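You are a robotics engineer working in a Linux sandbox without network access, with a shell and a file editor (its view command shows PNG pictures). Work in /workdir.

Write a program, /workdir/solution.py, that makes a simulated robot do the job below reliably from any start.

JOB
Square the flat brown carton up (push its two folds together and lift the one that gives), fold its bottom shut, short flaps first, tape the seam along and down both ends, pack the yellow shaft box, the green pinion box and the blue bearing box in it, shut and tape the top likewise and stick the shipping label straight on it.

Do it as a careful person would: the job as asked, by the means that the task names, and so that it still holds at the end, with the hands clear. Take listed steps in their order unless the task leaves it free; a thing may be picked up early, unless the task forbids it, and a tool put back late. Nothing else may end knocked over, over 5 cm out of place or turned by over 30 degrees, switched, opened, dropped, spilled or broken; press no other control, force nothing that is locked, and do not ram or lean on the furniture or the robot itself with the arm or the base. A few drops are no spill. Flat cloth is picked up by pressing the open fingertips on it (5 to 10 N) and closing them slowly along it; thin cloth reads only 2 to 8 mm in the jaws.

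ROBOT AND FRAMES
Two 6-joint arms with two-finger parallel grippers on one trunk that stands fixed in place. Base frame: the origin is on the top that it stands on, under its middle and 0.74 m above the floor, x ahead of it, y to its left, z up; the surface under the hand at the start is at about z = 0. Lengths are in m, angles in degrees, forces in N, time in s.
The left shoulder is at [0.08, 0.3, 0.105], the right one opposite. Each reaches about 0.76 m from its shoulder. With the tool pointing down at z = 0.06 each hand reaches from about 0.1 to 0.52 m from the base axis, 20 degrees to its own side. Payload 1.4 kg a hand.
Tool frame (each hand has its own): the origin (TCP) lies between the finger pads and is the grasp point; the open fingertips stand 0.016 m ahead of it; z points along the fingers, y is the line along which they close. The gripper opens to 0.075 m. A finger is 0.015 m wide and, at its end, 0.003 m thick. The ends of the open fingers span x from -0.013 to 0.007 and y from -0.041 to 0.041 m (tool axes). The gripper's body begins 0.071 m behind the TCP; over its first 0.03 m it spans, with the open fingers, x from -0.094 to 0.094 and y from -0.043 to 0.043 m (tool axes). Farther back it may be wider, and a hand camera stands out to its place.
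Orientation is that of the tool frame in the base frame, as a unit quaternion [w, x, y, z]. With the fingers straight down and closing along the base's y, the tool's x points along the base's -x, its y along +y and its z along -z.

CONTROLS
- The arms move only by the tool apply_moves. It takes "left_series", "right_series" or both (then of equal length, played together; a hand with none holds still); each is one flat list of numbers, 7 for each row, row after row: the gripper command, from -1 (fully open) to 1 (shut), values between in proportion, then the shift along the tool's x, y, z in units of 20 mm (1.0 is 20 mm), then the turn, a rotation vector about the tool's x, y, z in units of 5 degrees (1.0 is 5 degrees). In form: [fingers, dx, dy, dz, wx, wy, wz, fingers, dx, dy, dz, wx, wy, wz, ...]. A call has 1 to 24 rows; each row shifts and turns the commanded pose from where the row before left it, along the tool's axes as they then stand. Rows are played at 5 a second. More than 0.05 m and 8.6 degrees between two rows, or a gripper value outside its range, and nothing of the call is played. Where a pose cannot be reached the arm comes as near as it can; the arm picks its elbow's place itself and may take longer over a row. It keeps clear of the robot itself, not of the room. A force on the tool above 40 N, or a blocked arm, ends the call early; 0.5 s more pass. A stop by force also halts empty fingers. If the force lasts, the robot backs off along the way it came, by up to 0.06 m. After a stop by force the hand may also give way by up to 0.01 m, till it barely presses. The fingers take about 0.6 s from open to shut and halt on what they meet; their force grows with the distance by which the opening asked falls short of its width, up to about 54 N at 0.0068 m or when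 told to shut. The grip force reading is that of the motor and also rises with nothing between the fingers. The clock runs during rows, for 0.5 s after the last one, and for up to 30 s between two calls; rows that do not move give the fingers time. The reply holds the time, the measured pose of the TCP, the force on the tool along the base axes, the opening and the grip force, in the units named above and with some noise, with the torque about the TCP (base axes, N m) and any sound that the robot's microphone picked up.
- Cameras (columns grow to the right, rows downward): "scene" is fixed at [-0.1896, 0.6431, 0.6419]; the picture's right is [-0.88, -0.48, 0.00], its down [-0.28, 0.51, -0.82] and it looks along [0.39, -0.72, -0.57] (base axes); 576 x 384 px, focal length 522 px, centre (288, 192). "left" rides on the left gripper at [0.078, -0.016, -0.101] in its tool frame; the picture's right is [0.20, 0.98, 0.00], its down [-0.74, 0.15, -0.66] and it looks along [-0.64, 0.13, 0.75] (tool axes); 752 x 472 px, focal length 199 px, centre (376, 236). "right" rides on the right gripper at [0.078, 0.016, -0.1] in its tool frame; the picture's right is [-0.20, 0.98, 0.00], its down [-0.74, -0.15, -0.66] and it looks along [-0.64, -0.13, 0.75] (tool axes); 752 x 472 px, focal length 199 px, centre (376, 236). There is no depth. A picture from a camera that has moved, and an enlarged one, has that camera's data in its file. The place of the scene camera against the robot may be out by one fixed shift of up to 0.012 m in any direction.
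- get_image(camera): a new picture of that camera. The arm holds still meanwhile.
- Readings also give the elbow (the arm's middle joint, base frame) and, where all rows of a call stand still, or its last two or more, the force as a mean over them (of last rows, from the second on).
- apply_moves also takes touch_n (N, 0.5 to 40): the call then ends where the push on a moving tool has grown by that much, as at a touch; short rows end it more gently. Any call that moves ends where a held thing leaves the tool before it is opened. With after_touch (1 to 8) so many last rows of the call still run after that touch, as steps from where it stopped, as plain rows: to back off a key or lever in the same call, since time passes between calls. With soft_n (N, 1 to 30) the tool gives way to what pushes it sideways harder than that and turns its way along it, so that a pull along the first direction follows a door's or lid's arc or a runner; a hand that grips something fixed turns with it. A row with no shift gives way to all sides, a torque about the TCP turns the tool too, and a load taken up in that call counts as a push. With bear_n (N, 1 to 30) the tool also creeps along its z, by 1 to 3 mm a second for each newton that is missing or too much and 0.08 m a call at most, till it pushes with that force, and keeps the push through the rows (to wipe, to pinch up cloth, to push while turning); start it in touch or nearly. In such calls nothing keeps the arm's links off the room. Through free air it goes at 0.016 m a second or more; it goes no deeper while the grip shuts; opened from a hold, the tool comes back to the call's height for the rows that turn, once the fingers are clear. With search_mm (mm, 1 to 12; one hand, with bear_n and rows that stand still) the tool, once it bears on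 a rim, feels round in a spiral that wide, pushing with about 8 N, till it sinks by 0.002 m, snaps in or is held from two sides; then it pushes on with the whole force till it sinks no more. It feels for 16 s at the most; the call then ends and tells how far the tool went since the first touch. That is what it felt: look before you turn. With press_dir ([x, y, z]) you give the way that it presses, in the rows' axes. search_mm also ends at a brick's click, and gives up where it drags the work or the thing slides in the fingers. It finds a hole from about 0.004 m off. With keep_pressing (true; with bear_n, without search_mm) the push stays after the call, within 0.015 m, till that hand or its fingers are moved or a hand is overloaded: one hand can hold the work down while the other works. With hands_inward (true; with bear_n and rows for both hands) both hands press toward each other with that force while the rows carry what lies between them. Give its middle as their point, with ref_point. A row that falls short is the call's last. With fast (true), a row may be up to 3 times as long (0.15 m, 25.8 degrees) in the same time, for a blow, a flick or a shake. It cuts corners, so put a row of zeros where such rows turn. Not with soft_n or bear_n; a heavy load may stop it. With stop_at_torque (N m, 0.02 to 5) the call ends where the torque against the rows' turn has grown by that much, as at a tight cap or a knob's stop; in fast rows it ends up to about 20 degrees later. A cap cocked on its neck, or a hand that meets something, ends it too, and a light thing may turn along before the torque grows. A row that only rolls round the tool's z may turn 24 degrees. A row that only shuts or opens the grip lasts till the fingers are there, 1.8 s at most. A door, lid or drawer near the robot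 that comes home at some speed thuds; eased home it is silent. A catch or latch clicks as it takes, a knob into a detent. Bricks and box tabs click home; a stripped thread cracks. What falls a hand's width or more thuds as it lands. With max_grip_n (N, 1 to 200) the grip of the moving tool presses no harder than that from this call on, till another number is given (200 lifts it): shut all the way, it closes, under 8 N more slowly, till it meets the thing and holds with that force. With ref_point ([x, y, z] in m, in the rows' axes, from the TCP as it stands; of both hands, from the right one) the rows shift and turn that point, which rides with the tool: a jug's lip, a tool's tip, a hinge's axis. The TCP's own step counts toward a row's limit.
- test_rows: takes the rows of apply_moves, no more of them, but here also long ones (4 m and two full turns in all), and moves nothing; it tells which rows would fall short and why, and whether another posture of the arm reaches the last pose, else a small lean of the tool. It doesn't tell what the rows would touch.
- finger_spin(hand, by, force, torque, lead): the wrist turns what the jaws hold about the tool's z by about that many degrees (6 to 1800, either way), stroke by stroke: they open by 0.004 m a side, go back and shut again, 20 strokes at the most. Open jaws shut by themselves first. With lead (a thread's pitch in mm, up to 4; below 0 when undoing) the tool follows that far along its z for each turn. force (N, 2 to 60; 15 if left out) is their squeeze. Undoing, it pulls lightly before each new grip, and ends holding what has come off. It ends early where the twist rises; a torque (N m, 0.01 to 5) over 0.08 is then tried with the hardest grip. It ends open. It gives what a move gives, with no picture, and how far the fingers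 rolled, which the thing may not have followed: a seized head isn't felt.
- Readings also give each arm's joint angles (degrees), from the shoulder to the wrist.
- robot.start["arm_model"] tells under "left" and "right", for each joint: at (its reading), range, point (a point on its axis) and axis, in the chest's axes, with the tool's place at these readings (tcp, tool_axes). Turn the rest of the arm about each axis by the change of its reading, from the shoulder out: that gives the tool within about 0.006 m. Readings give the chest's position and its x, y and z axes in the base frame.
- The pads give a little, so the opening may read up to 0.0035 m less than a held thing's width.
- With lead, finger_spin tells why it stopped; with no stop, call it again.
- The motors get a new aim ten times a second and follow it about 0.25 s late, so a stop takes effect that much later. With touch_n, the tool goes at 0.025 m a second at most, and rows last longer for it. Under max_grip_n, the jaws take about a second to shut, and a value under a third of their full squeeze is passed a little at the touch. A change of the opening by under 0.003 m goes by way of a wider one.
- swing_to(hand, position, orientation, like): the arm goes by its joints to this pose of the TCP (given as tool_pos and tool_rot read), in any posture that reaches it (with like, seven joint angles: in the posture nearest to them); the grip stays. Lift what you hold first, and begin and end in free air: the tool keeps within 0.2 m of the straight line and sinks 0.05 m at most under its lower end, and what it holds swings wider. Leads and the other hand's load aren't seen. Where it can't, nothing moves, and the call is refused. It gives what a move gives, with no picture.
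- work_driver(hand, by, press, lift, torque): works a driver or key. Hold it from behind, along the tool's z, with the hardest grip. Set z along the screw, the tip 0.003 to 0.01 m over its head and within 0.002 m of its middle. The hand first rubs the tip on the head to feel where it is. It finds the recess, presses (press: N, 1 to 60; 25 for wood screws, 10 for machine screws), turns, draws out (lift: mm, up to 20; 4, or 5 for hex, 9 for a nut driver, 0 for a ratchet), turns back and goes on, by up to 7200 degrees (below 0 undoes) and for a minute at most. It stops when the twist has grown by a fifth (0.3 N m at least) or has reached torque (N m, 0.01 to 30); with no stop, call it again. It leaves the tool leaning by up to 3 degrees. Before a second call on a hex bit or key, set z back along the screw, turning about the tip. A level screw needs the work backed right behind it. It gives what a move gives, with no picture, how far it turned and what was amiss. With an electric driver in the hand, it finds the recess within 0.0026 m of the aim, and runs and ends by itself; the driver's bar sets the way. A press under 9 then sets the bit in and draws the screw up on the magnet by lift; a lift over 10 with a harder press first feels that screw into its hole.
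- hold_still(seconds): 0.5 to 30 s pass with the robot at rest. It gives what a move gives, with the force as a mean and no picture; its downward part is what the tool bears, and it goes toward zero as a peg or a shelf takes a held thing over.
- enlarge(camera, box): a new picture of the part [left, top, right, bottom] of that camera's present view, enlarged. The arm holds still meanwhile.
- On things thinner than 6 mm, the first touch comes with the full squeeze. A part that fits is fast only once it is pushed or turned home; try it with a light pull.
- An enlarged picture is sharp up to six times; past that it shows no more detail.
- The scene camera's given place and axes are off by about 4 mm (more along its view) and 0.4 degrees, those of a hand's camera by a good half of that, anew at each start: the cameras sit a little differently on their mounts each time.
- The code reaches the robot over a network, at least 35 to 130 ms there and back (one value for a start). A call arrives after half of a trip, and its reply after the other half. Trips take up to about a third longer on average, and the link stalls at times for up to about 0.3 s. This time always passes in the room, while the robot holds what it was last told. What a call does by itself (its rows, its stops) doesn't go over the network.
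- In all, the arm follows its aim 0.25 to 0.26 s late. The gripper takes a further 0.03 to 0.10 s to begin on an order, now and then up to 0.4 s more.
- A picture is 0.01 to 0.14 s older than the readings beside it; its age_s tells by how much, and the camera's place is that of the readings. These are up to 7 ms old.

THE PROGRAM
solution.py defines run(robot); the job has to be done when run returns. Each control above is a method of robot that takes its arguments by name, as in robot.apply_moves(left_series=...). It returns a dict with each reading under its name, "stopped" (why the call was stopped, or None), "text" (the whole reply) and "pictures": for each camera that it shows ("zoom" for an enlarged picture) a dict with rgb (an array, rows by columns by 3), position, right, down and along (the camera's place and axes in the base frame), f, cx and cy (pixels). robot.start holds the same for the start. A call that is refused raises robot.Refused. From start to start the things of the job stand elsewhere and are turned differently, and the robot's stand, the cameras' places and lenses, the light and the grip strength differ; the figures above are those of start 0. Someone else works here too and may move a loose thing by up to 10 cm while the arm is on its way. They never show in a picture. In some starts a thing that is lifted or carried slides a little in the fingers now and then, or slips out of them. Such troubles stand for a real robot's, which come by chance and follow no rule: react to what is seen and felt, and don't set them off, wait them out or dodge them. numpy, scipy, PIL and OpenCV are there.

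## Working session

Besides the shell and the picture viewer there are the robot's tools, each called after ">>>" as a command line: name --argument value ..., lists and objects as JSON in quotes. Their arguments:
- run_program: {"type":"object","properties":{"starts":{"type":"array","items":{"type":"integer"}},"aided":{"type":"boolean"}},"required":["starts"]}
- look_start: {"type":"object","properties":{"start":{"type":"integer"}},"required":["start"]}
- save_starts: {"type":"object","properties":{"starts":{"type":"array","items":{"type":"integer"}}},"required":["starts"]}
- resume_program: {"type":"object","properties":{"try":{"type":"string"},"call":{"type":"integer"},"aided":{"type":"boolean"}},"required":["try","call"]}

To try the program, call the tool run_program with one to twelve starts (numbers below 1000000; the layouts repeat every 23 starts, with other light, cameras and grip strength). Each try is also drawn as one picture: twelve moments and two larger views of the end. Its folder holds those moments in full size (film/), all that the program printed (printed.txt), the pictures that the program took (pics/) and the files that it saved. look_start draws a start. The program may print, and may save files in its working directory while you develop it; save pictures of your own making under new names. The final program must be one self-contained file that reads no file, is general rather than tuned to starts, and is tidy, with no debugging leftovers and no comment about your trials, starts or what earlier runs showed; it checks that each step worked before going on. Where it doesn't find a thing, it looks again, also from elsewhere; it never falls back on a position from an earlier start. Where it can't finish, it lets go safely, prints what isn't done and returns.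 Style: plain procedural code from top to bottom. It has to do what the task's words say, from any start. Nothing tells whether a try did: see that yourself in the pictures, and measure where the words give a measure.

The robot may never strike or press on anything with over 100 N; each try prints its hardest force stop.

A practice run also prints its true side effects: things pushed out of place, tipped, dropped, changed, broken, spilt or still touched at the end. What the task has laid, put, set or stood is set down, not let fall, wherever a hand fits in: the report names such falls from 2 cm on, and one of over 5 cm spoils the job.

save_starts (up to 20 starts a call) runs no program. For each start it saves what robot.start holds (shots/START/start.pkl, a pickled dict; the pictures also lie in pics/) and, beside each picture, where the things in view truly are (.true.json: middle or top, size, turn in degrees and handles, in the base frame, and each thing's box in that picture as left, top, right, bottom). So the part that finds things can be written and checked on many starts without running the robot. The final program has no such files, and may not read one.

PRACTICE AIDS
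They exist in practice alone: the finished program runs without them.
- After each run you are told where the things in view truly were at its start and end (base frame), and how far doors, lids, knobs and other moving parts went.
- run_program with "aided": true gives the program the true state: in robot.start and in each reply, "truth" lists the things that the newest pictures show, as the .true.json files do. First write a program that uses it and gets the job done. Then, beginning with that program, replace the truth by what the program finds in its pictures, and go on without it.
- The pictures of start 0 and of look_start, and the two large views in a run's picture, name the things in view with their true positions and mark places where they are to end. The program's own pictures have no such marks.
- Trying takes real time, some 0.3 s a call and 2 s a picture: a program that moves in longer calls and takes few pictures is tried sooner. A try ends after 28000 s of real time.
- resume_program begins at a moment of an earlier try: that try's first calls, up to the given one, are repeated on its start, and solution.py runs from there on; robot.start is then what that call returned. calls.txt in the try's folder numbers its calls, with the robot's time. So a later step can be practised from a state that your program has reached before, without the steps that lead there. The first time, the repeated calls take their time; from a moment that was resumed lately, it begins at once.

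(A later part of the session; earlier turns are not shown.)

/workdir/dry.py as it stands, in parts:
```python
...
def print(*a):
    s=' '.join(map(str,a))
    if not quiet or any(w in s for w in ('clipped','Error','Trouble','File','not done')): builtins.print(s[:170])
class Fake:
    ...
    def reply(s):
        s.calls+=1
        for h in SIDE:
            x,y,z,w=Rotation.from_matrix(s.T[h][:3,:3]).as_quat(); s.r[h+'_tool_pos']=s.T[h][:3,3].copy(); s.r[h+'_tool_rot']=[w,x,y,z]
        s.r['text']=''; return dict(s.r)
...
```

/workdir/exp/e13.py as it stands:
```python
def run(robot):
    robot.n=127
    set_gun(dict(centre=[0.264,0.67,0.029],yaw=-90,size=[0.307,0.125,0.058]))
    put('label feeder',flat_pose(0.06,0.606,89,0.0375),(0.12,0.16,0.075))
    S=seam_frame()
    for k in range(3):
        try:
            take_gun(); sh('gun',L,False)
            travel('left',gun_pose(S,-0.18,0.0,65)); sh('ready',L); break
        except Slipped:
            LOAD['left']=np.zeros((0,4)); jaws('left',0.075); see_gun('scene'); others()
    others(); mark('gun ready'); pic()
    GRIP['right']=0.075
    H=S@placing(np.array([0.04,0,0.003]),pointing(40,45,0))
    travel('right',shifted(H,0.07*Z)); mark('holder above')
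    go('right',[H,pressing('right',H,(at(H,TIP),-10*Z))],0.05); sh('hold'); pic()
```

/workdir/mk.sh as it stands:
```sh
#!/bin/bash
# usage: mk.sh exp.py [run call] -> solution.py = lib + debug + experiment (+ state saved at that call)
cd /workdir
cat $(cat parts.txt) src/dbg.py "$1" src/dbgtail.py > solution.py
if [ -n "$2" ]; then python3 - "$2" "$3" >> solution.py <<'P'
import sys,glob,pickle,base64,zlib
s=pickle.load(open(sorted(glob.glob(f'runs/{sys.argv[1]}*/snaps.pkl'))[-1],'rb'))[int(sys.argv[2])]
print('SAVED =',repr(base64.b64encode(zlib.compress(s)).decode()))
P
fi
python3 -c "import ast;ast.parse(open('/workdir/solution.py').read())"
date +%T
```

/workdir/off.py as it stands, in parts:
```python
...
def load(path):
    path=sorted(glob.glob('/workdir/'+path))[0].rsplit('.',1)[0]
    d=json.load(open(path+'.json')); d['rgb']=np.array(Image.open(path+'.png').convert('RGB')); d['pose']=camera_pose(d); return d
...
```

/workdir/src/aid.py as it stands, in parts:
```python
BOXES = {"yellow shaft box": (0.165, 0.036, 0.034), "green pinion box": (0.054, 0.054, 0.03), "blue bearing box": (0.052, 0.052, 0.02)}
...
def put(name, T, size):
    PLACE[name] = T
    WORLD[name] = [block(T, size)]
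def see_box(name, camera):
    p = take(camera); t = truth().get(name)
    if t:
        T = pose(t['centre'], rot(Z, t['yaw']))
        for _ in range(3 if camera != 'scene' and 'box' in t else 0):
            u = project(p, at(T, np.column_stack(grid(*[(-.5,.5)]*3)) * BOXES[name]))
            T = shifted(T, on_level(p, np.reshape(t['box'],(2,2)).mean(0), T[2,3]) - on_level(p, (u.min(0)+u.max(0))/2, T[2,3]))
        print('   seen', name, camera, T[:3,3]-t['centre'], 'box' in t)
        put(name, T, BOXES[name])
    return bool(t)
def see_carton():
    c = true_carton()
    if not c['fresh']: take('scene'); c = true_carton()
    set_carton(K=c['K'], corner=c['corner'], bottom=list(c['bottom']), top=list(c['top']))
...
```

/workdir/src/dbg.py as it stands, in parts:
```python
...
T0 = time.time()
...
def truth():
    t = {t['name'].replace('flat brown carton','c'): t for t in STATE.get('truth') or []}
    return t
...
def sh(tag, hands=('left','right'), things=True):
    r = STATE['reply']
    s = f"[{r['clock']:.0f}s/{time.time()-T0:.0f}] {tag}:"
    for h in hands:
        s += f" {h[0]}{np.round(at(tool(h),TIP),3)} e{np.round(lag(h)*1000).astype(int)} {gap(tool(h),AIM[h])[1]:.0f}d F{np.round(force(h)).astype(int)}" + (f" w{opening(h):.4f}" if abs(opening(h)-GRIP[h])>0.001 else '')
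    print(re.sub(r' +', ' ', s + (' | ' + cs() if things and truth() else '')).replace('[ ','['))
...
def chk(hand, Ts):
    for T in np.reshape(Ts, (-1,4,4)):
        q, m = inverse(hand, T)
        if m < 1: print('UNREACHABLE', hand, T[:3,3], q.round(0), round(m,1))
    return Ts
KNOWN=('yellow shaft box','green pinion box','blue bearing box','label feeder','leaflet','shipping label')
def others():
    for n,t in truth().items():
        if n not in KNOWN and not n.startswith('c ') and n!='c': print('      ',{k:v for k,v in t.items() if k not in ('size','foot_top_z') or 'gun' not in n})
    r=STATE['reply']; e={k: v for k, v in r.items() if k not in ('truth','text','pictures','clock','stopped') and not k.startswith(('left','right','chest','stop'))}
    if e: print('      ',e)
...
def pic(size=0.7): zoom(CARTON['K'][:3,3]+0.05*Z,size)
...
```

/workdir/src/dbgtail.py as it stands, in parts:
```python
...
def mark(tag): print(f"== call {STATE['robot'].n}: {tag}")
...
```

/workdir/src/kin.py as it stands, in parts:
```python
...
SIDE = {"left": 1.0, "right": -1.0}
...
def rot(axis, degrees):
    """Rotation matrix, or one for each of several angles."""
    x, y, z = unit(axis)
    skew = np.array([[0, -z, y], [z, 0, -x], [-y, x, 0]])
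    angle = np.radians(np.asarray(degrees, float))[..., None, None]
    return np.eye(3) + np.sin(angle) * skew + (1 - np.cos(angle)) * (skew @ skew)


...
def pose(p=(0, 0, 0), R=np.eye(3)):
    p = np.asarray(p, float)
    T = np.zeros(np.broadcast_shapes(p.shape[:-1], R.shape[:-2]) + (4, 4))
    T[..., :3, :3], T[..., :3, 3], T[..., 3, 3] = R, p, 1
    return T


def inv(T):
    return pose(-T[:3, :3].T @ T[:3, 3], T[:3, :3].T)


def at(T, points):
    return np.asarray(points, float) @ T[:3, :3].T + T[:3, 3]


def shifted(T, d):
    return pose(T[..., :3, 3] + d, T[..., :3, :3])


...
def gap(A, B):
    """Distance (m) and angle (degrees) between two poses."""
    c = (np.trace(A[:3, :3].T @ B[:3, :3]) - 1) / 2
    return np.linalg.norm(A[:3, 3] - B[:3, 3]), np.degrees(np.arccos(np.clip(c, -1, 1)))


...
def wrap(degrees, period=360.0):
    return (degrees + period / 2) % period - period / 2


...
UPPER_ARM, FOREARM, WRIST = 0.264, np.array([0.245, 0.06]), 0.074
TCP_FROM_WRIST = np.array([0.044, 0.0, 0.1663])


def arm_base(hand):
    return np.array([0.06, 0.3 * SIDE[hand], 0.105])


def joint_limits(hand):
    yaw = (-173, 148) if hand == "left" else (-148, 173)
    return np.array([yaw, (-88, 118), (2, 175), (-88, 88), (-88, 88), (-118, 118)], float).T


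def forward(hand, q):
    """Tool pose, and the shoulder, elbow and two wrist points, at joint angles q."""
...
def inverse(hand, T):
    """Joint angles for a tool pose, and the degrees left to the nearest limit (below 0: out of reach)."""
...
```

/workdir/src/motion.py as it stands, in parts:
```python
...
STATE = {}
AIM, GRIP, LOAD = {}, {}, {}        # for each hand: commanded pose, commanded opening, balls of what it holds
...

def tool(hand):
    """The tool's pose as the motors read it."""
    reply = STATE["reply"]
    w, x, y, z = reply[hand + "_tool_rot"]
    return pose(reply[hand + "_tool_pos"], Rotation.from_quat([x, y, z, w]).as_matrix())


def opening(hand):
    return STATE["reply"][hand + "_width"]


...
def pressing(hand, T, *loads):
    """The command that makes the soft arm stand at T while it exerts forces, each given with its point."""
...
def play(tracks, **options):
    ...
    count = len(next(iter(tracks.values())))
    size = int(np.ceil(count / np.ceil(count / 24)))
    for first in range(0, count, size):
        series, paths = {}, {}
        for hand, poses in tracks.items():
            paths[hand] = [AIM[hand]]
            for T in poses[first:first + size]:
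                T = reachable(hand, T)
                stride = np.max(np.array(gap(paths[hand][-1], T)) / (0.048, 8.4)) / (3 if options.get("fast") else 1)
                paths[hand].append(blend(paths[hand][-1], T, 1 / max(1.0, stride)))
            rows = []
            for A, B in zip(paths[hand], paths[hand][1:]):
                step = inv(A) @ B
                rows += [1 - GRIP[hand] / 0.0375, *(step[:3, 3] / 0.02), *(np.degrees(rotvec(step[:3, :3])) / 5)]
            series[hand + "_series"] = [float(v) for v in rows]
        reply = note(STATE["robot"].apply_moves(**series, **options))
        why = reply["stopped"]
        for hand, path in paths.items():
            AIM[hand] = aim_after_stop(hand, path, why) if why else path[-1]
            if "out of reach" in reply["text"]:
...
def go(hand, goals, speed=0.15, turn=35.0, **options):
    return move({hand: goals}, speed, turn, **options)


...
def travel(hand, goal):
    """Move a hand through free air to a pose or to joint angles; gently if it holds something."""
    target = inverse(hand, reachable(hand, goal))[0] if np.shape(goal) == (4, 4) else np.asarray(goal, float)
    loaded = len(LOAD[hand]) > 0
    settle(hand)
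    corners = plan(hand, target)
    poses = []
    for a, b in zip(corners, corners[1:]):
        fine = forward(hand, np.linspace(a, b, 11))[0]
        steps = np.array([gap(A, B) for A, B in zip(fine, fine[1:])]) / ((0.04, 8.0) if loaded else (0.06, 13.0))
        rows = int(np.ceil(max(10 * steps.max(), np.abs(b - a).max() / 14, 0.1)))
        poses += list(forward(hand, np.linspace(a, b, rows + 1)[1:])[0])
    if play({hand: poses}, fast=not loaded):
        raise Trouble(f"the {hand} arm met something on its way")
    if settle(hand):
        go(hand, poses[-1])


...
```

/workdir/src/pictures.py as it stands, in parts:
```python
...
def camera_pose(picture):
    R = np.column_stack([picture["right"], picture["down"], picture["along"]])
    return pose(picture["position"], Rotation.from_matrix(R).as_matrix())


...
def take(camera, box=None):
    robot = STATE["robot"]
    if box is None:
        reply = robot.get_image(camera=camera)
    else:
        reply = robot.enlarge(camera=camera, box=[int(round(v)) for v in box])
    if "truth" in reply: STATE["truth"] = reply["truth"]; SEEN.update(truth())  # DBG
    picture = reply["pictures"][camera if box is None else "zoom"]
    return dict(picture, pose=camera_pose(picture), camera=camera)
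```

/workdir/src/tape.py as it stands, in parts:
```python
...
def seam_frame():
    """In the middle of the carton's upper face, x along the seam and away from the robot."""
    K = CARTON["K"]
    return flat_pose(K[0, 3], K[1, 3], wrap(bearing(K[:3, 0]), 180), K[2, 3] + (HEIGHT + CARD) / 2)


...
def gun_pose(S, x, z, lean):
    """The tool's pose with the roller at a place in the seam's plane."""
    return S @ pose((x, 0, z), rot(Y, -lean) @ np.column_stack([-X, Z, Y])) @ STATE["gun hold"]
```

>>> run_program --starts '[5,7,11,12,14]' --aided true

```text
start 5: the program ran to its end; ended at 205 s after 68 calls; force stops 0; side effects: spares pinion is still touched; spares shaft is still touched; picture: runs/036_start5/film.png
truly, at the start (base frame, m): flat brown carton middle [0.316, 0.24, 0.002], turned 101.0 degrees; yellow shaft box middle [0.191, 0.015, 0.017], turned -5.0 degrees; flat brown carton inside top [0.359, 0.249, 0.089], turned 101.0 degrees; green pinion box middle [0.181, -0.083, 0.015], turned -57.0 degrees; blue bearing box middle [0.326, -0.017, 0.01], turned 109.0 degrees; shipping label middle [0.085, 0.606, 0.075], turned 89.0 degrees; flat brown carton front bottom flap middle [0.408, 0.258, 0.002], turned to 0.0 degrees (shut 90.0, open 0.0); flat brown carton left bottom flap middle [0.411, 0.223, 0.009], turned to 0.0 degrees (shut 90.0, open 0.0); flat brown carton left wall middle [0.322, 0.206, 0.009], turned to 2.0 degrees (shut 90.0, open 0.0); flat brown carton back bottom flap middle [0.374, 0.425, 0.012], turned to 0.0 degrees (shut 90.0, open 0.0); flat brown carton back wall middle [0.282, 0.407, 0.012], turned to 178.0 degrees (shut 90.0, open 0.0); flat brown carton front top flap middle [0.224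, 0.222, 0.002], turned to 0.0 degrees (shut 90.0, open 0.0); flat brown carton left top flap middle [0.234, 0.188, 0.009], turned to 0.0 degrees (shut 90.0, open 0.0); flat brown carton back top flap middle [0.19, 0.388, 0.012], turned to 0.0 degrees (shut 90.0, open 0.0); red tape gun middle [0.264, 0.67, 0.029], turned -90.0 degrees
truly, at the end (base frame, m): flat brown carton middle [0.316, 0.24, 0.002], turned 101.0 degrees; yellow shaft box middle [0.298, 0.215, 0.08], turned -46.0 degrees; flat brown carton inside top [0.359, 0.249, 0.089], turned 101.0 degrees; green pinion box middle [0.192, -0.53, 0.365], turned 115.0 degrees; blue bearing box middle [0.326, -0.017, 0.01], turned 109.0 degrees; shipping label middle [0.085, 0.606, 0.075], turned 89.0 degrees; flat brown carton left wall middle [0.322, 0.206, 0.009], turned to 2.0 degrees (shut 90.0, open 0.0); flat brown carton left top flap middle [0.234, 0.188, 0.009], turned to 0.0 degrees (shut 90.0, open 0.0); flat brown carton front top flap middle [0.224, 0.222, 0.002], turned to 0.0 degrees (shut 90.0, open 0.0); flat brown carton left bottom flap middle [0.411, 0.223, 0.009], turned to 0.0 degrees (shut 90.0, open 0.0); flat brown carton front bottom flap middle [0.408, 0.258, 0.002], turned to 0.0 degrees (shut 90.0, open 0.0); flat brown carton back wall middle [0.282, 0.407, 0.012], turned to 178.0 degrees (shut 90.0, open 0.0); flat brown carton back top flap middle [0.19, 0.388, 0.012], turned to 0.0 degrees (shut 90.0, open 0.0); flat brown carton back bottom flap middle [0.374, 0.425, 0.012], turned to 0.0 degrees (shut 90.0, open 0.0); flat brown carton right top flap middle [0.187, 0.423, 0.005], turned to -0.0 degrees (shut 90.0, open 0.0); red tape gun middle [0.264, 0.67, 0.029], turned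 -90.0 degrees
truly, parts that move: flat brown carton front bottom flap turns from 90 (shut) to 0 (open) degrees: 0 at the start, 0 to 0 on the way, 0 at the end; flat brown carton left bottom flap turns from 90 (shut) to 0 (open) degrees: 0 at the start, 0 to 0 on the way, 0 at the end; flat brown carton left wall turns from 90 (shut) to 0 (open) degrees: 2 at the start, 2 to 2 on the way, 2 at the end; flat brown carton back bottom flap turns from 90 (shut) to 0 (open) degrees: 0 at the start, 0 to 0 on the way, 0 at the end; flat brown carton back wall turns from 90 (shut) to 0 (open) degrees: 178 at the start, 178 to 178 on the way, 178 at the end; flat brown carton front top flap turns from 90 (shut) to 0 (open) degrees: 0 at the start, 0 to 0 on the way, 0 at the end; flat brown carton left top flap turns from 90 (shut) to 0 (open) degrees: 0 at the start, 0 to 0 on the way, 0 at the end; flat brown carton back top flap turns from 90 (shut) to 0 (open) degrees: 0 at the start, 0 to 0 on the way, 0 at the end

start 7: the program ran to its end; ended at 196 s after 65 calls; force stops 0; side effects: spares pinion is still touched; spares shaft is still touched; picture: runs/036_start7/film.png
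truly, at the start (base frame, m): flat brown carton middle [0.235, 0.205, 0.002], turned 90.0 degrees; yellow shaft box middle [0.212, -0.026, 0.017], turned -76.0 degrees; flat brown carton inside top [0.28, 0.205, 0.089], turned 90.0 degrees; green pinion box middle [0.277, -0.183, 0.015], turned 127.0 degrees; blue bearing box middle [0.177, -0.158, 0.01], turned -85.0 degrees; shipping label middle [0.092, 0.6, 0.075], turned 90.0 degrees; flat brown carton back bottom flap middle [0.329, 0.375, 0.012], turned to 0.0 degrees (shut 90.0, open 0.0); flat brown carton front bottom flap middle [0.329, 0.205, 0.002], turned to 0.0 degrees (shut 90.0, open 0.0); flat brown carton left bottom flap middle [0.325, 0.17, 0.009], turned to 0.0 degrees (shut 90.0, open 0.0); flat brown carton back wall middle [0.235, 0.375, 0.012], turned to 178.0 degrees (shut 90.0, open 0.0); flat brown carton left wall middle [0.235, 0.17, 0.009], turned to 2.0 degrees (shut 90.0, open 0.0); flat brown carton back top flap middle [0.141, 0.375, 0.012], turned to 0.0 degrees (shut 90.0, open 0.0); flat brown carton front top flap middle [0.141, 0.205, 0.002], turned to 0.0 degrees (shut 90.0, open 0.0); flat brown carton left top flap middle [0.145, 0.17, 0.009], turned to 0.0 degrees (shut 90.0, open 0.0); red tape gun middle [0.28, 0.686, 0.029], turned -82.0 degrees
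truly, at the end (base frame, m): flat brown carton middle [0.235, 0.205, 0.002], turned 90.0 degrees; yellow shaft box middle [0.311, 0.196, 0.081], turned -43.0 degrees; green pinion box middle [0.188, -0.539, 0.374], turned 120.0 degrees; blue bearing box middle [0.177, -0.158, 0.01], turned -85.0 degrees; shipping label middle [0.092, 0.6, 0.075], turned 90.0 degrees; flat brown carton left bottom flap middle [0.325, 0.17, 0.009], turned to 0.0 degrees (shut 90.0, open 0.0); flat brown carton front bottom flap middle [0.329, 0.205, 0.002], turned to 0.0 degrees (shut 90.0, open 0.0); flat brown carton left wall middle [0.235, 0.17, 0.009], turned to 2.0 degrees (shut 90.0, open 0.0); flat brown carton left top flap middle [0.145, 0.17, 0.009], turned to 0.0 degrees (shut 90.0, open 0.0); flat brown carton front top flap middle [0.141, 0.205, 0.002], turned to 0.0 degrees (shut 90.0, open 0.0); flat brown carton back bottom flap middle [0.329, 0.375, 0.012], turned to 0.0 degrees (shut 90.0, open 0.0); flat brown carton back wall middle [0.235, 0.375, 0.012], turned to 178.0 degrees (shut 90.0, open 0.0); flat brown carton back top flap middle [0.141, 0.375, 0.012], turned to 0.0 degrees (shut 90.0, open 0.0)
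truly, parts that move: flat brown carton back bottom flap turns from 90 (shut) to 0 (open) degrees: 0 at the start, 0 to 0 on the way, 0 at the end; flat brown carton front bottom flap turns from 90 (shut) to 0 (open) degrees: 0 at the start, 0 to 0 on the way, 0 at the end; flat brown carton left bottom flap turns from 90 (shut) to 0 (open) degrees: 0 at the start, 0 to 0 on the way, 0 at the end; flat brown carton back wall turns from 90 (shut) to 0 (open) degrees: 178 at the start, 178 to 178 on the way, 178 at the end; flat brown carton left wall turns from 90 (shut) to 0 (open) degrees: 2 at the start, 2 to 2 on the way, 2 at the end; flat brown carton back top flap turns from 90 (shut) to 0 (open) degrees: 0 at the start, 0 to 0 on the way, 0 at the end; flat brown carton front top flap turns from 90 (shut) to 0 (open) degrees: 0 at the start, 0 to 0 on the way, 0 at the end; flat brown carton left top flap turns from 90 (shut) to 0 (open) degrees: 0 at the start, 0 to 0 on the way, 0 at the end

start 11: the program ran to its end; ended at 201 s after 73 calls; force stops 0; side effects: spares pinion is still touched; spares shaft is still touched; picture: runs/036_start11/film.png
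truly, at the start (base frame, m): yellow shaft box middle [0.23, -0.067, 0.017], turned 133.0 degrees; flat brown carton inside top [0.23, 0.155, 0.089], turned 90.0 degrees; green pinion box middle [0.283, -0.255, 0.015], turned -67.0 degrees; blue bearing box middle [0.162, -0.211, 0.01], turned 132.0 degrees; shipping label middle [0.042, 0.55, 0.075], turned 90.0 degrees; flat brown carton back bottom flap middle [0.279, 0.325, 0.012], turned to 0.0 degrees (shut 90.0, open 0.0); flat brown carton front bottom flap middle [0.279, 0.155, 0.002], turned to 0.0 degrees (shut 90.0, open 0.0); flat brown carton back wall middle [0.185, 0.325, 0.012], turned to 178.0 degrees (shut 90.0, open 0.0); flat brown carton left bottom flap middle [0.275, 0.12, 0.009], turned to 0.0 degrees (shut 90.0, open 0.0); flat brown carton left wall middle [0.185, 0.12, 0.009], turned to 2.0 degrees (shut 90.0, open 0.0); flat brown carton back top flap middle [0.091, 0.325, 0.012], turned to 0.0 degrees (shut 90.0, open 0.0); flat brown carton front top flap middle [0.091, 0.155, 0.002], turned to 0.0 degrees (shut 90.0, open 0.0); flat brown carton left top flap middle [0.095, 0.12, 0.009], turned to 0.0 degrees (shut 90.0, open 0.0); red tape gun middle [0.23, 0.636, 0.029], turned -82.0 degrees
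truly, at the end (base frame, m): flat brown carton middle [0.185, 0.155, 0.002], turned 90.0 degrees; yellow shaft box middle [0.142, 0.008, 0.083], turned 101.0 degrees; flat brown carton inside top [0.23, 0.155, 0.089], turned 90.0 degrees; green pinion box middle [0.202, -0.535, 0.353], turned -149.0 degrees; blue bearing box middle [0.162, -0.211, 0.01], turned 132.0 degrees; shipping label middle [0.042, 0.55, 0.075], turned 90.0 degrees; flat brown carton left wall middle [0.185, 0.12, 0.009], turned to 2.0 degrees (shut 90.0, open 0.0); flat brown carton left top flap middle [0.095, 0.12, 0.009], turned to 0.0 degrees (shut 90.0, open 0.0); flat brown carton left bottom flap middle [0.275, 0.12, 0.009], turned to 0.0 degrees (shut 90.0, open 0.0); flat brown carton front bottom flap middle [0.279, 0.155, 0.002], turned to 0.0 degrees (shut 90.0, open 0.0); flat brown carton back wall middle [0.185, 0.325, 0.012], turned to 178.0 degrees (shut 90.0, open 0.0); flat brown carton back top flap middle [0.091, 0.325, 0.012], turned to 0.0 degrees (shut 90.0, open 0.0); flat brown carton back bottom flap middle [0.279, 0.325, 0.012], turned to 0.0 degrees (shut 90.0, open 0.0); leaflet middle [-0.209, 0.19, 0.133], turned 90.0 degrees
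truly, parts that move: flat brown carton back bottom flap turns from 90 (shut) to 0 (open) degrees: 0 at the start, 0 to 0 on the way, 0 at the end; flat brown carton front bottom flap turns from 90 (shut) to 0 (open) degrees: 0 at the start, 0 to 0 on the way, 0 at the end; flat brown carton back wall turns from 90 (shut) to 0 (open) degrees: 178 at the start, 178 to 178 on the way, 178 at the end; flat brown carton left bottom flap turns from 90 (shut) to 0 (open) degrees: 0 at the start, 0 to 0 on the way, 0 at the end; flat brown carton left wall turns from 90 (shut) to 0 (open) degrees: 2 at the start, 2 to 2 on the way, 2 at the end; flat brown carton back top flap turns from 90 (shut) to 0 (open) degrees: 0 at the start, 0 to 0 on the way, 0 at the end; flat brown carton front top flap turns from 90 (shut) to 0 (open) degrees: 0 at the start, 0 to 0 on the way, 0 at the end; flat brown carton left top flap turns from 90 (shut) to 0 (open) degrees: 0 at the start, 0 to 0 on the way, 0 at the end

start 12: the program ran to its end; ended at 210 s after 65 calls; force stops 0; side effects: spares shaft is still touched; picture: runs/036_start12/film.png
truly, at the start (base frame, m): yellow shaft box middle [0.287, 0.074, 0.017], turned 4.0 degrees; flat brown carton inside top [0.167, -0.148, 0.089], turned -107.0 degrees; green pinion box middle [0.115, 0.106, 0.015], turned -97.0 degrees; blue bearing box middle [0.237, 0.246, 0.01], turned -160.0 degrees; shipping label middle [0.309, -0.507, 0.075], turned -126.0 degrees; flat brown carton back top flap middle [0.251, -0.35, 0.012], turned to 0.0 degrees (shut 90.0, open 0.0); flat brown carton front top flap middle [0.299, -0.188, 0.002], turned to 0.0 degrees (shut 90.0, open 0.0); flat brown carton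 back wall middle [0.161, -0.324, 0.012], turned to 178.0 degrees (shut 90.0, open 0.0); flat brown carton left top flap middle [0.306, -0.153, 0.009], turned to 0.0 degrees (shut 90.0, open 0.0); leaflet middle [0.478, -0.202, 0.133], turned -87.0 degrees; flat brown carton left wall middle [0.22, -0.127, 0.009], turned to 2.0 degrees (shut 90.0, open 0.0); label feeder middle [0.336, -0.526, 0.038], turned -126.0 degrees; flat brown carton back bottom flap middle [0.071, -0.297, 0.012], turned to 0.0 degrees (shut 90.0, open 0.0); flat brown carton front bottom flap middle [0.12, -0.134, 0.002], turned to 0.0 degrees (shut 90.0, open 0.0); flat brown carton left bottom flap middle [0.133, -0.101, 0.009], turned to 0.0 degrees (shut 90.0, open 0.0); red tape gun middle [0.131, -0.615, 0.029], turned 103.0 degrees
truly, at the end (base frame, m): flat brown carton middle [0.21, -0.161, 0.002], turned -107.0 degrees; yellow shaft box middle [0.402, -0.459, 0.334], turned 35.0 degrees; flat brown carton inside top [0.167, -0.148, 0.089], turned -107.0 degrees; green pinion box middle [0.495, 0.155, 0.015], turned -46.0 degrees; blue bearing box middle [0.237, 0.246, 0.01], turned -160.0 degrees; shipping label middle [0.309, -0.507, 0.075], turned -126.0 degrees; label feeder middle [0.336, -0.526, 0.038], turned -126.0 degrees; flat brown carton back top flap middle [0.251, -0.35, 0.012], turned to 0.0 degrees (shut 90.0, open 0.0); leaflet middle [0.478, -0.202, 0.133], turned -87.0 degrees; flat brown carton back wall middle [0.161, -0.324, 0.012], turned to 178.0 degrees (shut 90.0, open 0.0); red tape gun middle [0.131, -0.615, 0.029], turned 103.0 degrees; flat brown carton front top flap middle [0.299, -0.188, 0.002], turned to 0.0 degrees (shut 90.0, open 0.0)
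truly, parts that move: flat brown carton back top flap turns from 90 (shut) to 0 (open) degrees: 0 at the start, 0 to 0 on the way, 0 at the end; flat brown carton front top flap turns from 90 (shut) to 0 (open) degrees: 0 at the start, 0 to 0 on the way, 0 at the end; flat brown carton back wall turns from 90 (shut) to 0 (open) degrees: 178 at the start, 178 to 178 on the way, 178 at the end; flat brown carton left top flap turns from 90 (shut) to 0 (open) degrees: 0 at the start, 0 to 0 on the way, 0 at the end; flat brown carton left wall turns from 90 (shut) to 0 (open) degrees: 2 at the start, 2 to 2 on the way, 2 at the end; flat brown carton back bottom flap turns from 90 (shut) to 0 (open) degrees: 0 at the start, 0 to 0 on the way, 0 at the end; flat brown carton front bottom flap turns from 90 (shut) to 0 (open) degrees: 0 at the start, 0 to 0 on the way, 0 at the end; flat brown carton left bottom flap turns from 90 (shut) to 0 (open) degrees: 0 at the start, 0 to 0 on the way, 0 at the end

start 14: the program ran to its end; ended at 193 s after 69 calls; force stops 0; side effects: spares pinion is still touched; spares shaft is still touched; picture: runs/036_start14/film.png
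truly, at the start (base frame, m): yellow shaft box middle [0.157, -0.061, 0.017], turned -165.0 degrees; flat brown carton inside top [0.23, 0.155, 0.089], turned 90.0 degrees; green pinion box middle [0.156, -0.228, 0.015], turned -81.0 degrees; blue bearing box middle [0.285, -0.07, 0.01], turned 96.0 degrees; shipping label middle [0.042, 0.55, 0.075], turned 90.0 degrees; flat brown carton back bottom flap middle [0.279, 0.325, 0.012], turned to 0.0 degrees (shut 90.0, open 0.0); flat brown carton front bottom flap middle [0.279, 0.155, 0.002], turned to 0.0 degrees (shut 90.0, open 0.0); flat brown carton back wall middle [0.185, 0.325, 0.012], turned to 178.0 degrees (shut 90.0, open 0.0); flat brown carton left bottom flap middle [0.275, 0.12, 0.009], turned to 0.0 degrees (shut 90.0, open 0.0); flat brown carton left wall middle [0.185, 0.12, 0.009], turned to 2.0 degrees (shut 90.0, open 0.0); flat brown carton back top flap middle [0.091, 0.325, 0.012], turned to 0.0 degrees (shut 90.0, open 0.0); flat brown carton front top flap middle [0.091, 0.155, 0.002], turned to 0.0 degrees (shut 90.0, open 0.0); red tape gun middle [0.23, 0.636, 0.029], turned -82.0 degrees; flat brown carton left top flap middle [0.095, 0.12, 0.009], turned to 0.0 degrees (shut 90.0, open 0.0)
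truly, at the end (base frame, m): flat brown carton middle [0.185, 0.155, 0.002], turned 90.0 degrees; yellow shaft box middle [0.303, 0.211, 0.065], turned 135.0 degrees; flat brown carton inside top [0.23, 0.155, 0.089], turned 90.0 degrees; green pinion box middle [0.201, -0.532, 0.348], turned 121.0 degrees; blue bearing box middle [0.285, -0.07, 0.01], turned 96.0 degrees; shipping label middle [0.042, 0.55, 0.075], turned 90.0 degrees; flat brown carton front bottom flap middle [0.279, 0.155, 0.002], turned to 0.0 degrees (shut 90.0, open 0.0); flat brown carton left bottom flap middle [0.275, 0.12, 0.009], turned to 0.0 degrees (shut 90.0, open 0.0); flat brown carton back bottom flap middle [0.279, 0.325, 0.012], turned to 0.0 degrees (shut 90.0, open 0.0); flat brown carton left wall middle [0.185, 0.12, 0.009], turned to 2.0 degrees (shut 90.0, open 0.0); flat brown carton back wall middle [0.185, 0.325, 0.012], turned to 178.0 degrees (shut 90.0, open 0.0); flat brown carton front top flap middle [0.091, 0.155, 0.002], turned to 0.0 degrees (shut 90.0, open 0.0); flat brown carton left top flap middle [0.095, 0.12, 0.009], turned to 0.0 degrees (shut 90.0, open 0.0); flat brown carton back top flap middle [0.091, 0.325, 0.012], turned to 0.0 degrees (shut 90.0, open 0.0); red tape gun middle [0.23, 0.636, 0.029], turned -82.0 degrees
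truly, parts that move: flat brown carton back bottom flap turns from 90 (shut) to 0 (open) degrees: 0 at the start, 0 to 0 on the way, 0 at the end; flat brown carton front bottom flap turns from 90 (shut) to 0 (open) degrees: 0 at the start, 0 to 0 on the way, 0 at the end; flat brown carton back wall turns from 90 (shut) to 0 (open) degrees: 178 at the start, 178 to 178 on the way, 178 at the end; flat brown carton left bottom flap turns from 90 (shut) to 0 (open) degrees: 0 at the start, 0 to 0 on the way, 0 at the end; flat brown carton left wall turns from 90 (shut) to 0 (open) degrees: 2 at the start, 2 to 2 on the way, 2 at the end; flat brown carton back top flap turns from 90 (shut) to 0 (open) degrees: 0 at the start, 0 to 0 on the way, 0 at the end; flat brown carton front top flap turns from 90 (shut) to 0 (open) degrees: 0 at the start, 0 to 0 on the way, 0 at the end; flat brown carton left top flap turns from 90 (shut) to 0 (open) degrees: 0 at the start, 0 to 0 on the way, 0 at the end
```

```bash
cd /workdir && cat runs/036_start*/log.txt | grep -E "seen|Slip|Troub|slip" | cut -c1-200; python3 cal.py runs/036* | grep -E "^runs|^\+base\+offs|^all"
```

```text
seen green pinion box [0.001 0.    0.   ]
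seen yellow shaft box [0.003 0.002 0.   ]
seen green pinion box [-0.003 -0.011  0.   ]
slipped left 12
seen yellow shaft box [-0.03  -0.024  0.   ]
seen yellow shaft box [-0.03  -0.024  0.   ]
seen green pinion box [0.001 0.008 0.   ]
seen yellow shaft box [-0.011 -0.015  0.   ]
seen green pinion box [-0.005  0.011  0.   ]
seen yellow shaft box [ 0.003 -0.025  0.   ]
seen green pinion box [-0.001 -0.005  0.   ]
seen yellow shaft box [0. 0. 0.]
runs/036_start11 left 22
+base+offs  rms 1.7 [-3.7 -0.9 10.6] [-1.4  2.1 -3.7] [ 0.2  0.  -0.3  0.2 -0.9] [0. 0. 0. 0. 0.]
all         rms 1.6 [-3.9 -0.9 10.1] [-1.4  1.9 -4. ] [ 0.2 -0.1 -0.4  0.2 -1. ] [  0.04   0.01   0.04  -1.21 -50.39]
runs/036_start11 right 22
+base+offs  rms 2.9 [ 0.3  0.1 14.8] [ 7.9 -2.1 -1.4] [-0.3 -0.3  0.7  1.6  1.2] [0. 0. 0. 0. 0.]
all         rms 2.7 [ 0.5 -0.4 18.3] [ 8.1 -2.1  5.2] [-0.3  0.7  2.4  1.3  1.3] [-0.13 -0.32  1.28  4.11 41.43]
runs/036_start12 left 12
+base+offs  rms 1.7 [ 6.5 -1.8  8.1] [ 8.1  1.5 -0.7] [ 0.2  0.1  0.5  2.  -0.7] [0. 0. 0. 0. 0.]
all         rms 1.4 [ 6.3 -2.8 10. ] [ 7.5  1.4 -3.6] [ 0.1  0.4  0.1  2.4 -0.5] [-0.1  -0.12  1.04  1.39 56.55]
runs/036_start12 right 22
+base+offs  rms 4.7 [-26.1   0.3  15.1] [-16.6   1.9   1.9] [ 0.1  0.2  0.3 -3.  -1.1] [0. 0. 0. 0. 0.]
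all         rms 4.4 [-25.5   0.8  22.5] [-17.1   1.9  13.3] [ 0.2 -2.3  0.2 -5.5 -1.4] [ 0.24  0.39  1.93  5.78 50.54]
runs/036_start14 left 22
+base+offs  rms 3.3 [2.9 0.9 9.2] [ 8.7 -0.1 -6.1] [-0.2  0.1 -0.2  2.5  0.5] [0. 0. 0. 0. 0.]
all         rms 3.2 [2.9 0.9 7.1] [ 9.3 -0.8 -8. ] [ 0.  -0.5 -0.1  2.7  0.1] [  0.13  -0.02  -0.24  -2.98 -74.32]
runs/036_start14 right 22
+base+offs  rms 2.3 [ 0.9 -1.9 17.6] [ 9.  -0.3 -3.7] [-0.5 -0.2  0.3  2.2  1.8] [0. 0. 0. 0. 0.]
all         rms 2.2 [ 1.3 -2.3 19.5] [ 9.2 -0.4  0.2] [-0.5  0.6  1.5  2.1  1.9] [-0.11 -0.22  0.58  1.82 74.06]
runs/036_start5 left 22
+base+offs  rms 1.3 [8.6 1.1 9.7] [20.4  2.3 -6.2] [ 0.  -0.1 -0.1  5.2 -0.6] [0. 0. 0. 0. 0.]
all         rms 1.1 [ 7.7  0.8 10.3] [20.6  2.6 -5.1] [-0.1 -0.1  0.1  5.1 -0.4] [ -0.    -0.     0.3    2.31 -96.71]
runs/036_start5 right 22
+base+offs  rms 1.3 [-0.5  1.5  5.8] [ 4.9 -2.5 -3. ] [ 0.2  0.2 -0.1  1.6 -0.2] [0. 0. 0. 0. 0.]
all         rms 1.3 [-0.2  1.3  5.8] [ 4.8 -2.7 -2.5] [ 0.2  0.5 -0.2  1.5 -0.1] [-0.04  0.01 -0.01 -0.93 71.59]
runs/036_start7 left 22
+base+offs  rms 1.4 [-2.8 -0.2  7.6] [-0.3  0.8 -3.1] [ 0.1  0.5 -0.6  0.9 -0.4] [0. 0. 0. 0. 0.]
all         rms 1.4 [-3.2 -0.3  6.9] [-0.3  0.6 -3.7] [ 0.1  0.4 -0.6  0.9 -0.4] [  0.03  -0.01   0.05  -0.75 -93.26]
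runs/036_start7 right 22
+base+offs  rms 1.6 [-1.3 -0.7 10.1] [-8.3 -0.5  0.4] [-0.4  0.2 -0.  -1.6  1.6] [0. 0. 0. 0. 0.]
all         rms 1.5 [-1.2 -0.8 11.3] [-8.2 -0.5  1.6] [-0.4  0.2 -0.6 -1.6  1.6] [-0.01  0.1   0.14  1.53 39.24]
```

```bash
cd /workdir
cat > /tmp/t.py <<'E'
exec(open('/workdir/cal.py').read().split('def fit')[0])
for s in (5,7,11,12,14):
  D0=pickle.load(open(f'runs/036_start{s}/cal.pkl','rb')); st=pickle.load(open(f'shots/{s}/start.pkl','rb')); STATE['reply']=st
  for hand in SIDE:
    D=[r for r in D0 if r[0]==hand]; T0=tool(hand); q0=inverse(hand,T0)[0]
    Q=np.array([inverse(hand,r[2])[0] for r in D]); P=np.array([r[4]['centre'] for r in D]); E=np.array([inverse(hand,r[3])[0] for r in D])-Q
    def res(x,raw=False):
        T=forward(hand,Q+x[:6])[0]; sh=T0[:3,3]-forward(hand,q0+x[:6])[0][:3,3]+x[9:12]/1000
        r=np.einsum('nji,nj->ni',T[:,:3,:3],P-T[:,:3,3]-sh)*1000-x[6:9]
        return r if raw else np.concatenate([r.ravel(),x[:6]/(0.5,0.5,0.5,5,5,0.1),x[9:]/5])
    o=least_squares(res,np.zeros(12),loss='soft_l1'); r=res(o.x,True)
    print(s,hand,q0.round(),o.x[:6].round(1),o.x[9:].round(1),r.std(0).round(1))
    if r.std()>2.2 and s!=14: print(r.T.round().astype(int))
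E
python3 /tmp/t.py | sed 's/\. / /g; s/  */ /g'
```

```text
5 left [-0 26 74 81 -0 0.] [ 0.1 -0.2 0 5.3 -0.7 0 ] [-1.8 0.8 -0.3] [1.3 0.9 1.3]
5 right [ 0 25 78 78 0 -0.] [ 0.2 0.1 -0.1 1.6 -0.2 -0 ] [-1.4 -2.1 -2 ] [1.4 0.9 1.6]
7 left [-0 26 75 80 -0 0.] [ 0.2 0.4 -0.5 0.9 -0.6 -0 ] [-1.7 0 -2.4] [1 1.1 2 ]
7 right [ 0 26 73 82 0 -0.] [-0.3 0.1 -0 -1.6 1.4 0 ] [-1.3 1.6 -2 ] [1 0.8 2.4]
11 left [-0 26 76 79 -0 0.] [ 0.3 0.1 -0.2 0.2 -1.3 0 ] [-1.3 0.3 -2.1] [0.8 0.8 2.7]
11 right [ 0 27 73 82 0 -0.] [-0.3 -0.1 0.5 1.7 1.2 -0 ] [-1.4 -0.2 -1 ] [1.7 0.9 4.6]
[[ -1 -2 -2 -4 -1 -2 3 -1 2 0 0 2 0 3 1 2 1 -1 0 0 2 -1]
 [ 1 0 0 -1 -1 0 0 -1 1 0 0 0 0 0 0 -1 1 1 1 -2 2 -1]
 [ -9 -10 -9 -10 -8 -8 1 0 1 -1 1 1 -1 2 0 -1 0 2 5 4 2 0]]
12 left [-0 26 74 81 -0 0.] [ 0.2 0.2 0.2 2 -0.6 0 ] [-1.7 1.1 -1.8] [2.3 1.3 1.6]
12 right [ 0 5 99 78 0 -1.] [-0 -0 0.5 -3.2 -0.8 0 ] [-3.1 -0.1 -4.3] [6.2 1.5 5.4]
[[-3 0 -4 -2 -6 -3 0 0 -1 -2 0 -1 -4 8 12 6 11 11 9 12 9 12]
 [ 1 -1 0 1 0 0 0 -1 2 -1 0 3 3 -1 2 3 -2 -2 -2 0 0 -2]
 [-7 -5 -7 -5 -8 -3 0 -2 -2 1 0 1 -1 0 3 3 10 7 9 8 8 6]]
14 left [-0 26 76 79 -0 0.] [-0 0.3 0.1 2.6 0 -0 ] [-1.6 -0.4 -2.5] [1.7 1.2 5.5]
14 right [ 0 27 74 82 0 -1.] [-0.5 -0.1 0.2 2.3 1.8 -0 ] [-1.1 2 -2 ] [2.4 1 3 ]
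```

```bash
cd /workdir && cat > /tmp/t.py <<'E'
exec(open('/workdir/cal.py').read().split('def fit')[0])
out={}
for s in (5,7,11,12,14):
  D0=pickle.load(open(f'runs/036_start{s}/cal.pkl','rb')); st=pickle.load(open(f'shots/{s}/start.pkl','rb')); STATE['reply']=st; out[s]={}
  for hand in SIDE:
    D=[r for r in D0 if r[0]==hand]; T0=tool(hand); q0=inverse(hand,T0)[0]; n=len(D)
    Q=np.array([inverse(hand,r[2])[0] for r in D]); P=np.array([r[4]['centre'] for r in D]); yaw=np.array([r[4]['yaw'] for r in D]); tilt=np.array([r[4]['tilt'] for r in D])
    def res(x):
        T=forward(hand,Q+x[:6])[0]; sh=T0[:3,3]-forward(hand,q0+x[:6])[0][:3,3]+x[6:9]/1000
        r=np.einsum('nji,nj->ni',T[:,:3,:3],P-T[:,:3,3]-sh)*1000
        return np.concatenate([np.diff(r,axis=0).ravel()/1.5,x[:6]/(0.4,0.4,0.4,5,5,0.1),(x[6:]-(-1.5,0,-2))/3])
    o=least_squares(res,np.zeros(9),loss='cauchy'); d=o.x[:6]
    T=forward(hand,Q+d)[0]; ok=tilt<50
    best=min((np.mean(np.abs(wrap(np.degrees(np.arctan2(*(T[ok,:3,:3]@rot(Z,-a+k)[:,0])[:,1::-1].T))-yaw[ok],180))),a) for a in np.arange(-9,9,.1) for k in (0,90))
    d[5]=best[1]; out[s][hand]=[float(v) for v in d.round(1)]; print(s,hand,d.round(1),o.x[6:].round(1),round(best[0],1))
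print(out)
E
python3 /tmp/t.py | sed 's/\. / /g; s/  */ /g'
```

```text
5 left [ 0.2 -0.2 0.1 5.3 -0.8 -1.8] [-1.3 0.5 -1 ] 0.6
5 right [ 0.3 -0.3 -0.1 1.5 -0.2 -1.2] [-0.5 -1.4 -2.1] 0.6
7 left [ 0.2 0.2 -0.3 0.6 -0.4 0.8] [-1.4 -0.1 -2.7] 0.6
7 right [-0.4 -0 0 -1.8 1.8 0.2] [-0.9 1.5 -3 ] 0.9
11 left [ 0.1 0 -0 0 -0.8 1.6] [-1 0.1 -2.7] 0.4
11 right [-0.1 -0.1 0.3 1.9 1.1 -0.3] [-0.7 0.2 -1.7] 0.3
12 left [ 0.2 -0.1 0.1 2 -0.3 1.8] [-0.9 1 -2.3] 0.2
12 right [-0 0.1 -0.2 -2.4 -1 0.8] [-2.9 -0.3 -3.1] 2.5
14 left [-0.4 0 0 2.5 0.8 -0.1] [-1 0.1 -2.5] 0.5
14 right [-0.3 -0.3 0.1 2.3 1.7 1.9] [-0.1 2.5 -2.8] 0.7
{5: {'left': [0.2, -0.2, 0.1, 5.3, -0.8, -1.8], 'right': [0.3, -0.3, -0.1, 1.5, -0.2, -1.2]}, 7: {'left': [0.2, 0.2, -0.3, 0.6, -0.4, 0.8], 'right': [-0.4, -0.0, 0.0, -1.8, 1.8, 0.2]}, 11: {'left': [0.1, 0.0, -0.0, 0.0, -0.8, 1.6], 'right': [-0.1, -0.1, 0.3, 1.9, 1.1, -0.3]}, 12: {'left': [0.2, -0.1, 0.1, 2.0, -0.3, 1.8], 'right': [-0.0, 0.1, -0.2, -2.4, -1.0, 0.8]}, 14: {'left': [-0.4, 0.0, 0.0, 2.5, 0.8, -0.1], 'right': [-0.3, -0.3, 0.1, 2.3, 1.7, 1.9]}}
```

```bash
cd /workdir && python3 - <<'E'
def sub(f,a,b,n=1):
    s=open(f).read(); assert a in s,(f,a); open(f,'w').write(s.replace(a,b) if n==0 else s.replace(a,b,n))
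open('ed.py','w').write('''def sub(f,a,b,n=1):
    s=open(f).read(); assert a in s,(f,a); open(f,'w').write(s.replace(a,b) if n==0 else s.replace(a,b,n))
def cut(f,a,b,new=''):
    """replace from the start of a up to the start of b (or the end)"""
    s=open(f).read(); i=s.index(a); j=s.index(b,i+1) if b else len(s); open(f,'w').write(s[:i]+new+s[j:])
''')
exec(open('ed.py').read())
sub('src/kin.py','''TCP_FROM_WRIST = np.array([0.044, 0.0, 0.1663])
''','''TCP_FROM_WRIST = np.array([0.044, 0.0, 0.1663])
JOINT_ERROR = {hand: np.zeros(6) for hand in SIDE}      # true angles less those that the motors read
BASE_ERROR = {hand: np.zeros(3) for hand in SIDE}
''')
sub('src/kin.py','0.3 * SIDE[hand], 0.105])','0.3 * SIDE[hand], 0.105]) + BASE_ERROR[hand]')
sub('src/kin.py','(-118, 118)], float).T','(-118, 118)], float).T + JOINT_ERROR[hand]')
open('src/kin.py','a').write('''

def as_true(hand, T):
    """Where the tool truly is when the motors read T."""
    return forward(hand, inverse(hand, shifted(T, BASE_ERROR[hand]))[0] + JOINT_ERROR[hand])[0]


def as_read(hand, T):
    return shifted(forward(hand, inverse(hand, T)[0] - JOINT_ERROR[hand])[0], -BASE_ERROR[hand])
''')
cut('src/motion.py','def tool(hand)','def opening','''def reading(hand, reply):
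    w, x, y, z = reply[hand + "_tool_rot"]
    return pose(reply[hand + "_tool_pos"], Rotation.from_quat([x, y, z, w]).as_matrix())


def tool(hand):
    return as_true(hand, reading(hand, STATE["reply"]))


''')
sub('src/motion.py','gap(paths[hand][-1], T)) / (0.048, 8.4))','gap(*as_read(hand, np.array([paths[hand][-1], T])))) / (0.048, 8.3))')
sub('src/motion.py','''            rows = []
            for A, B in zip(paths[hand], paths[hand][1:]):''','''            rows, told = [], as_read(hand, np.array(paths[hand]))
            for A, B in zip(told, told[1:]):''')
sub('src/motion.py','((0.04, 8.0) if loaded','((0.04, 7.6) if loaded')
sub('src/pictures.py','''    return dict(picture, pose=camera_pose(picture), camera=camera)''','''    fix = tool(camera) @ inv(reading(camera, STATE["reply"])) if camera in SIDE else pose()
    return dict(picture, pose=fix @ camera_pose(picture), camera=camera)''')
cut('src/aid.py','def see_box','def see_carton','''def see_box(name, camera):
    take(camera); t = truth().get(name)
    if t: put(name, pose(t['centre'], rot(Z, t['yaw'])), BOXES[name])
    return bool(t)
''')
exec(open('off.py').read())
tab={5: {'left': [0.2, -0.2, 0.1, 5.3, -0.8, -1.8], 'right': [0.3, -0.3, -0.1, 1.5, -0.2, -1.2]}, 7: {'left': [0.2, 0.2, -0.3, 0.6, -0.4, 0.8], 'right': [-0.4, -0.0, 0.0, -1.8, 1.8, 0.2]}, 11: {'left': [0.1, 0.0, -0.0, 0.0, -0.8, 1.6], 'right': [-0.1, -0.1, 0.3, 1.9, 1.1, -0.3]}, 12: {'left': [0.2, -0.1, 0.1, 2.0, -0.3, 1.8], 'right': [-0.0, 0.1, -0.2, -2.4, -1.0, 0.8]}, 14: {'left': [-0.4, 0.0, 0.0, 2.5, 0.8, -0.1], 'right': [-0.3, -0.3, 0.1, 2.3, 1.7, 1.9]}}
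for s in tab:
    st=pickle.load(open(f'shots/{s}/start.pkl','rb'))
    for h in SIDE:
        T0=reading(h,st); tab[s][h]+=[float(v) for v in (T0[:3,3]-forward(h,inverse(h,T0)[0]+tab[s][h])[0][:3,3]+(-.001,0,-.002)).round(4)]
open('src/aid.py','a').write(f'''TABLE = {tab}
def known_errors(s):
    for h in SIDE:
        told = as_read(h, AIM[h]); JOINT_ERROR[h], BASE_ERROR[h] = np.array(TABLE[s][h][:6]), np.array(TABLE[s][h][6:]); AIM[h] = as_true(h, told)
''')
sub('src/dbgtail.py',"'EYE')","'EYE', 'JOINT_ERROR', 'BASE_ERROR')")
sub('exp/e13.py','robot.n=127','robot.n=127; known_errors(5)')
sub('exp/e13.py',"sh('hold'); pic()","""sh('hold'); see_carton(); S=seam_frame(); mark('held')
    def gun(x,z,a,F=(0,0)):
        T=gun_pose(S,x,z,a); P=at(S,(x,0,z))
        go('left',pressing('left',chk('left',T),(P,S[:3,:3]@(F[0],0,F[1])),(at(T@inv(STATE['gun hold']),(-0.12,0.045,0)),3.9*Z)),0.04,20)
        G=inv(S)@tool('left')@inv(STATE['gun hold']); t=truth().get('red tape gun')
        sh(f'{x} {z} {a} {F}'); print('     roller',G[:3,3].round(3),G[:3,2].round(2),t and (at(inv(S),t['centre'])-at(G,(-.1415,.0505,0))).round(3)); others()
    gun(-0.16,-0.05,65); pic(0.5); mark('before wall')
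    gun(-0.136,-0.05,65); gun(-0.136,-0.05,65,(5,0)); take('left')
    gun(-0.136,-0.025,65,(5,1)); gun(-0.136,0,65,(5,1)); gun(-0.132,0.009,68,(5,-4)); gun(-0.12,0.012,70,(2,-8)); gun(-0.09,0.012,70,(3,-8)); take('left'); pic(0.5)""")
sub('src/dbg.py',"if n not in KNOWN and not","if n not in KNOWN and n != 'red tape gun' and not")
E
./mk.sh exp/e13.py 032 19
```

```text
00:49:56
```

>>> resume_program --try "032_start5" --call 127 --aided true

```text
start 5: the program ran to its end; ended at 245 s after 23 calls; force stops 1, the hardest at 40 N; side effects: spares carton back bottom is still touched; spares carton front bottom is still touched; spares gun is still touched; picture: runs/037_start5/film.png
truly, at the start (base frame, m): flat brown carton middle [0.316, 0.24, 0.002], turned 101.0 degrees; yellow shaft box middle [0.191, 0.015, 0.017], turned -5.0 degrees; flat brown carton inside top [0.359, 0.249, 0.089], turned 101.0 degrees; green pinion box middle [0.181, -0.083, 0.015], turned -57.0 degrees; blue bearing box middle [0.326, -0.017, 0.01], turned 109.0 degrees; shipping label middle [0.085, 0.606, 0.075], turned 89.0 degrees; flat brown carton front bottom flap middle [0.408, 0.258, 0.002], turned to 0.0 degrees (shut 90.0, open 0.0); flat brown carton left bottom flap middle [0.411, 0.223, 0.009], turned to 0.0 degrees (shut 90.0, open 0.0); flat brown carton left wall middle [0.322, 0.206, 0.009], turned to 2.0 degrees (shut 90.0, open 0.0); flat brown carton back bottom flap middle [0.374, 0.425, 0.012], turned to 0.0 degrees (shut 90.0, open 0.0); flat brown carton back wall middle [0.282, 0.407, 0.012], turned to 178.0 degrees (shut 90.0, open 0.0); flat brown carton front top flap middle [0.224, 0.222, 0.002], turned to 0.0 degrees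 (shut 90.0, open 0.0); flat brown carton left top flap middle [0.234, 0.188, 0.009], turned to 0.0 degrees (shut 90.0, open 0.0); flat brown carton back top flap middle [0.19, 0.388, 0.012], turned to 0.0 degrees (shut 90.0, open 0.0); red tape gun middle [0.264, 0.67, 0.029], turned -90.0 degrees
truly, at the end (base frame, m): flat brown carton middle [0.341, -0.029, 0.137], turned 32.0 degrees; flat brown carton inside top [0.296, 0.045, 0.181], turned 32.0 degrees; shipping label middle [0.085, 0.606, 0.075], turned 89.0 degrees; flat brown carton front bottom flap middle [0.321, 0.004, 0.208], turned to 61.8 degrees (shut 90.0, open 0.0); flat brown carton back bottom flap middle [0.275, 0.091, 0.209], turned to 59.7 degrees (shut 90.0, open 0.0); red tape gun middle [0.169, -0.023, 0.301], turned -178.0 degrees; flat brown carton left bottom flap middle [0.232, 0.004, 0.184], turned to 89.1 degrees (shut 90.0, open 0.0); flat brown carton right bottom flap middle [0.365, 0.089, 0.184], turned to 89.0 degrees (shut 90.0, open 0.0); flat brown carton back wall middle [0.256, 0.122, 0.137], turned to 92.3 degrees (shut 90.0, open 0.0); flat brown carton left wall middle [0.195, -0.017, 0.137], turned to 87.7 degrees (shut 90.0, open 0.0); flat brown carton right wall middle [0.402, 0.111, 0.137], turned to 87.7 degrees (shut 90.0, open 0.0); flat brown carton front top flap middle [0.341, -0.028, 0.043], turned to 0.7 degrees (shut 90.0, open 0.0); flat brown carton left top flap middle [0.196, -0.017, 0.047], turned to 1.2 degrees (shut 90.0, open 0.0); flat brown carton right top flap middle [0.402, 0.111, 0.047], turned to -0.0 degrees (shut 90.0, open 0.0)
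truly, parts that move: flat brown carton front bottom flap turns from 90 (shut) to 0 (open) degrees: 0 at the start, 0 to 90.3 on the way, 61.8 at the end; flat brown carton left bottom flap turns from 90 (shut) to 0 (open) degrees: 0 at the start, 0 to 90 on the way, 89.1 at the end; flat brown carton left wall turns from 90 (shut) to 0 (open) degrees: 2 at the start, 2 to 90.8 on the way, 87.7 at the end; flat brown carton back bottom flap turns from 90 (shut) to 0 (open) degrees: 0 at the start, 0 to 90.2 on the way, 59.7 at the end; flat brown carton back wall turns from 90 (shut) to 0 (open) degrees: 178 at the start, 89.2 to 178 on the way, 92.3 at the end; flat brown carton front top flap turns from 90 (shut) to 0 (open) degrees: 0 at the start, -0.9 to 2.3 on the way, 0.7 at the end; flat brown carton left top flap turns from 90 (shut) to 0 (open) degrees: 0 at the start, 0 to 1.2 on the way, 1.2 at the end; flat brown carton back top flap turns from 90 (shut) to 0 (open) degrees: 0 at the start, 0 to 0 on the way, 0 at the end
```

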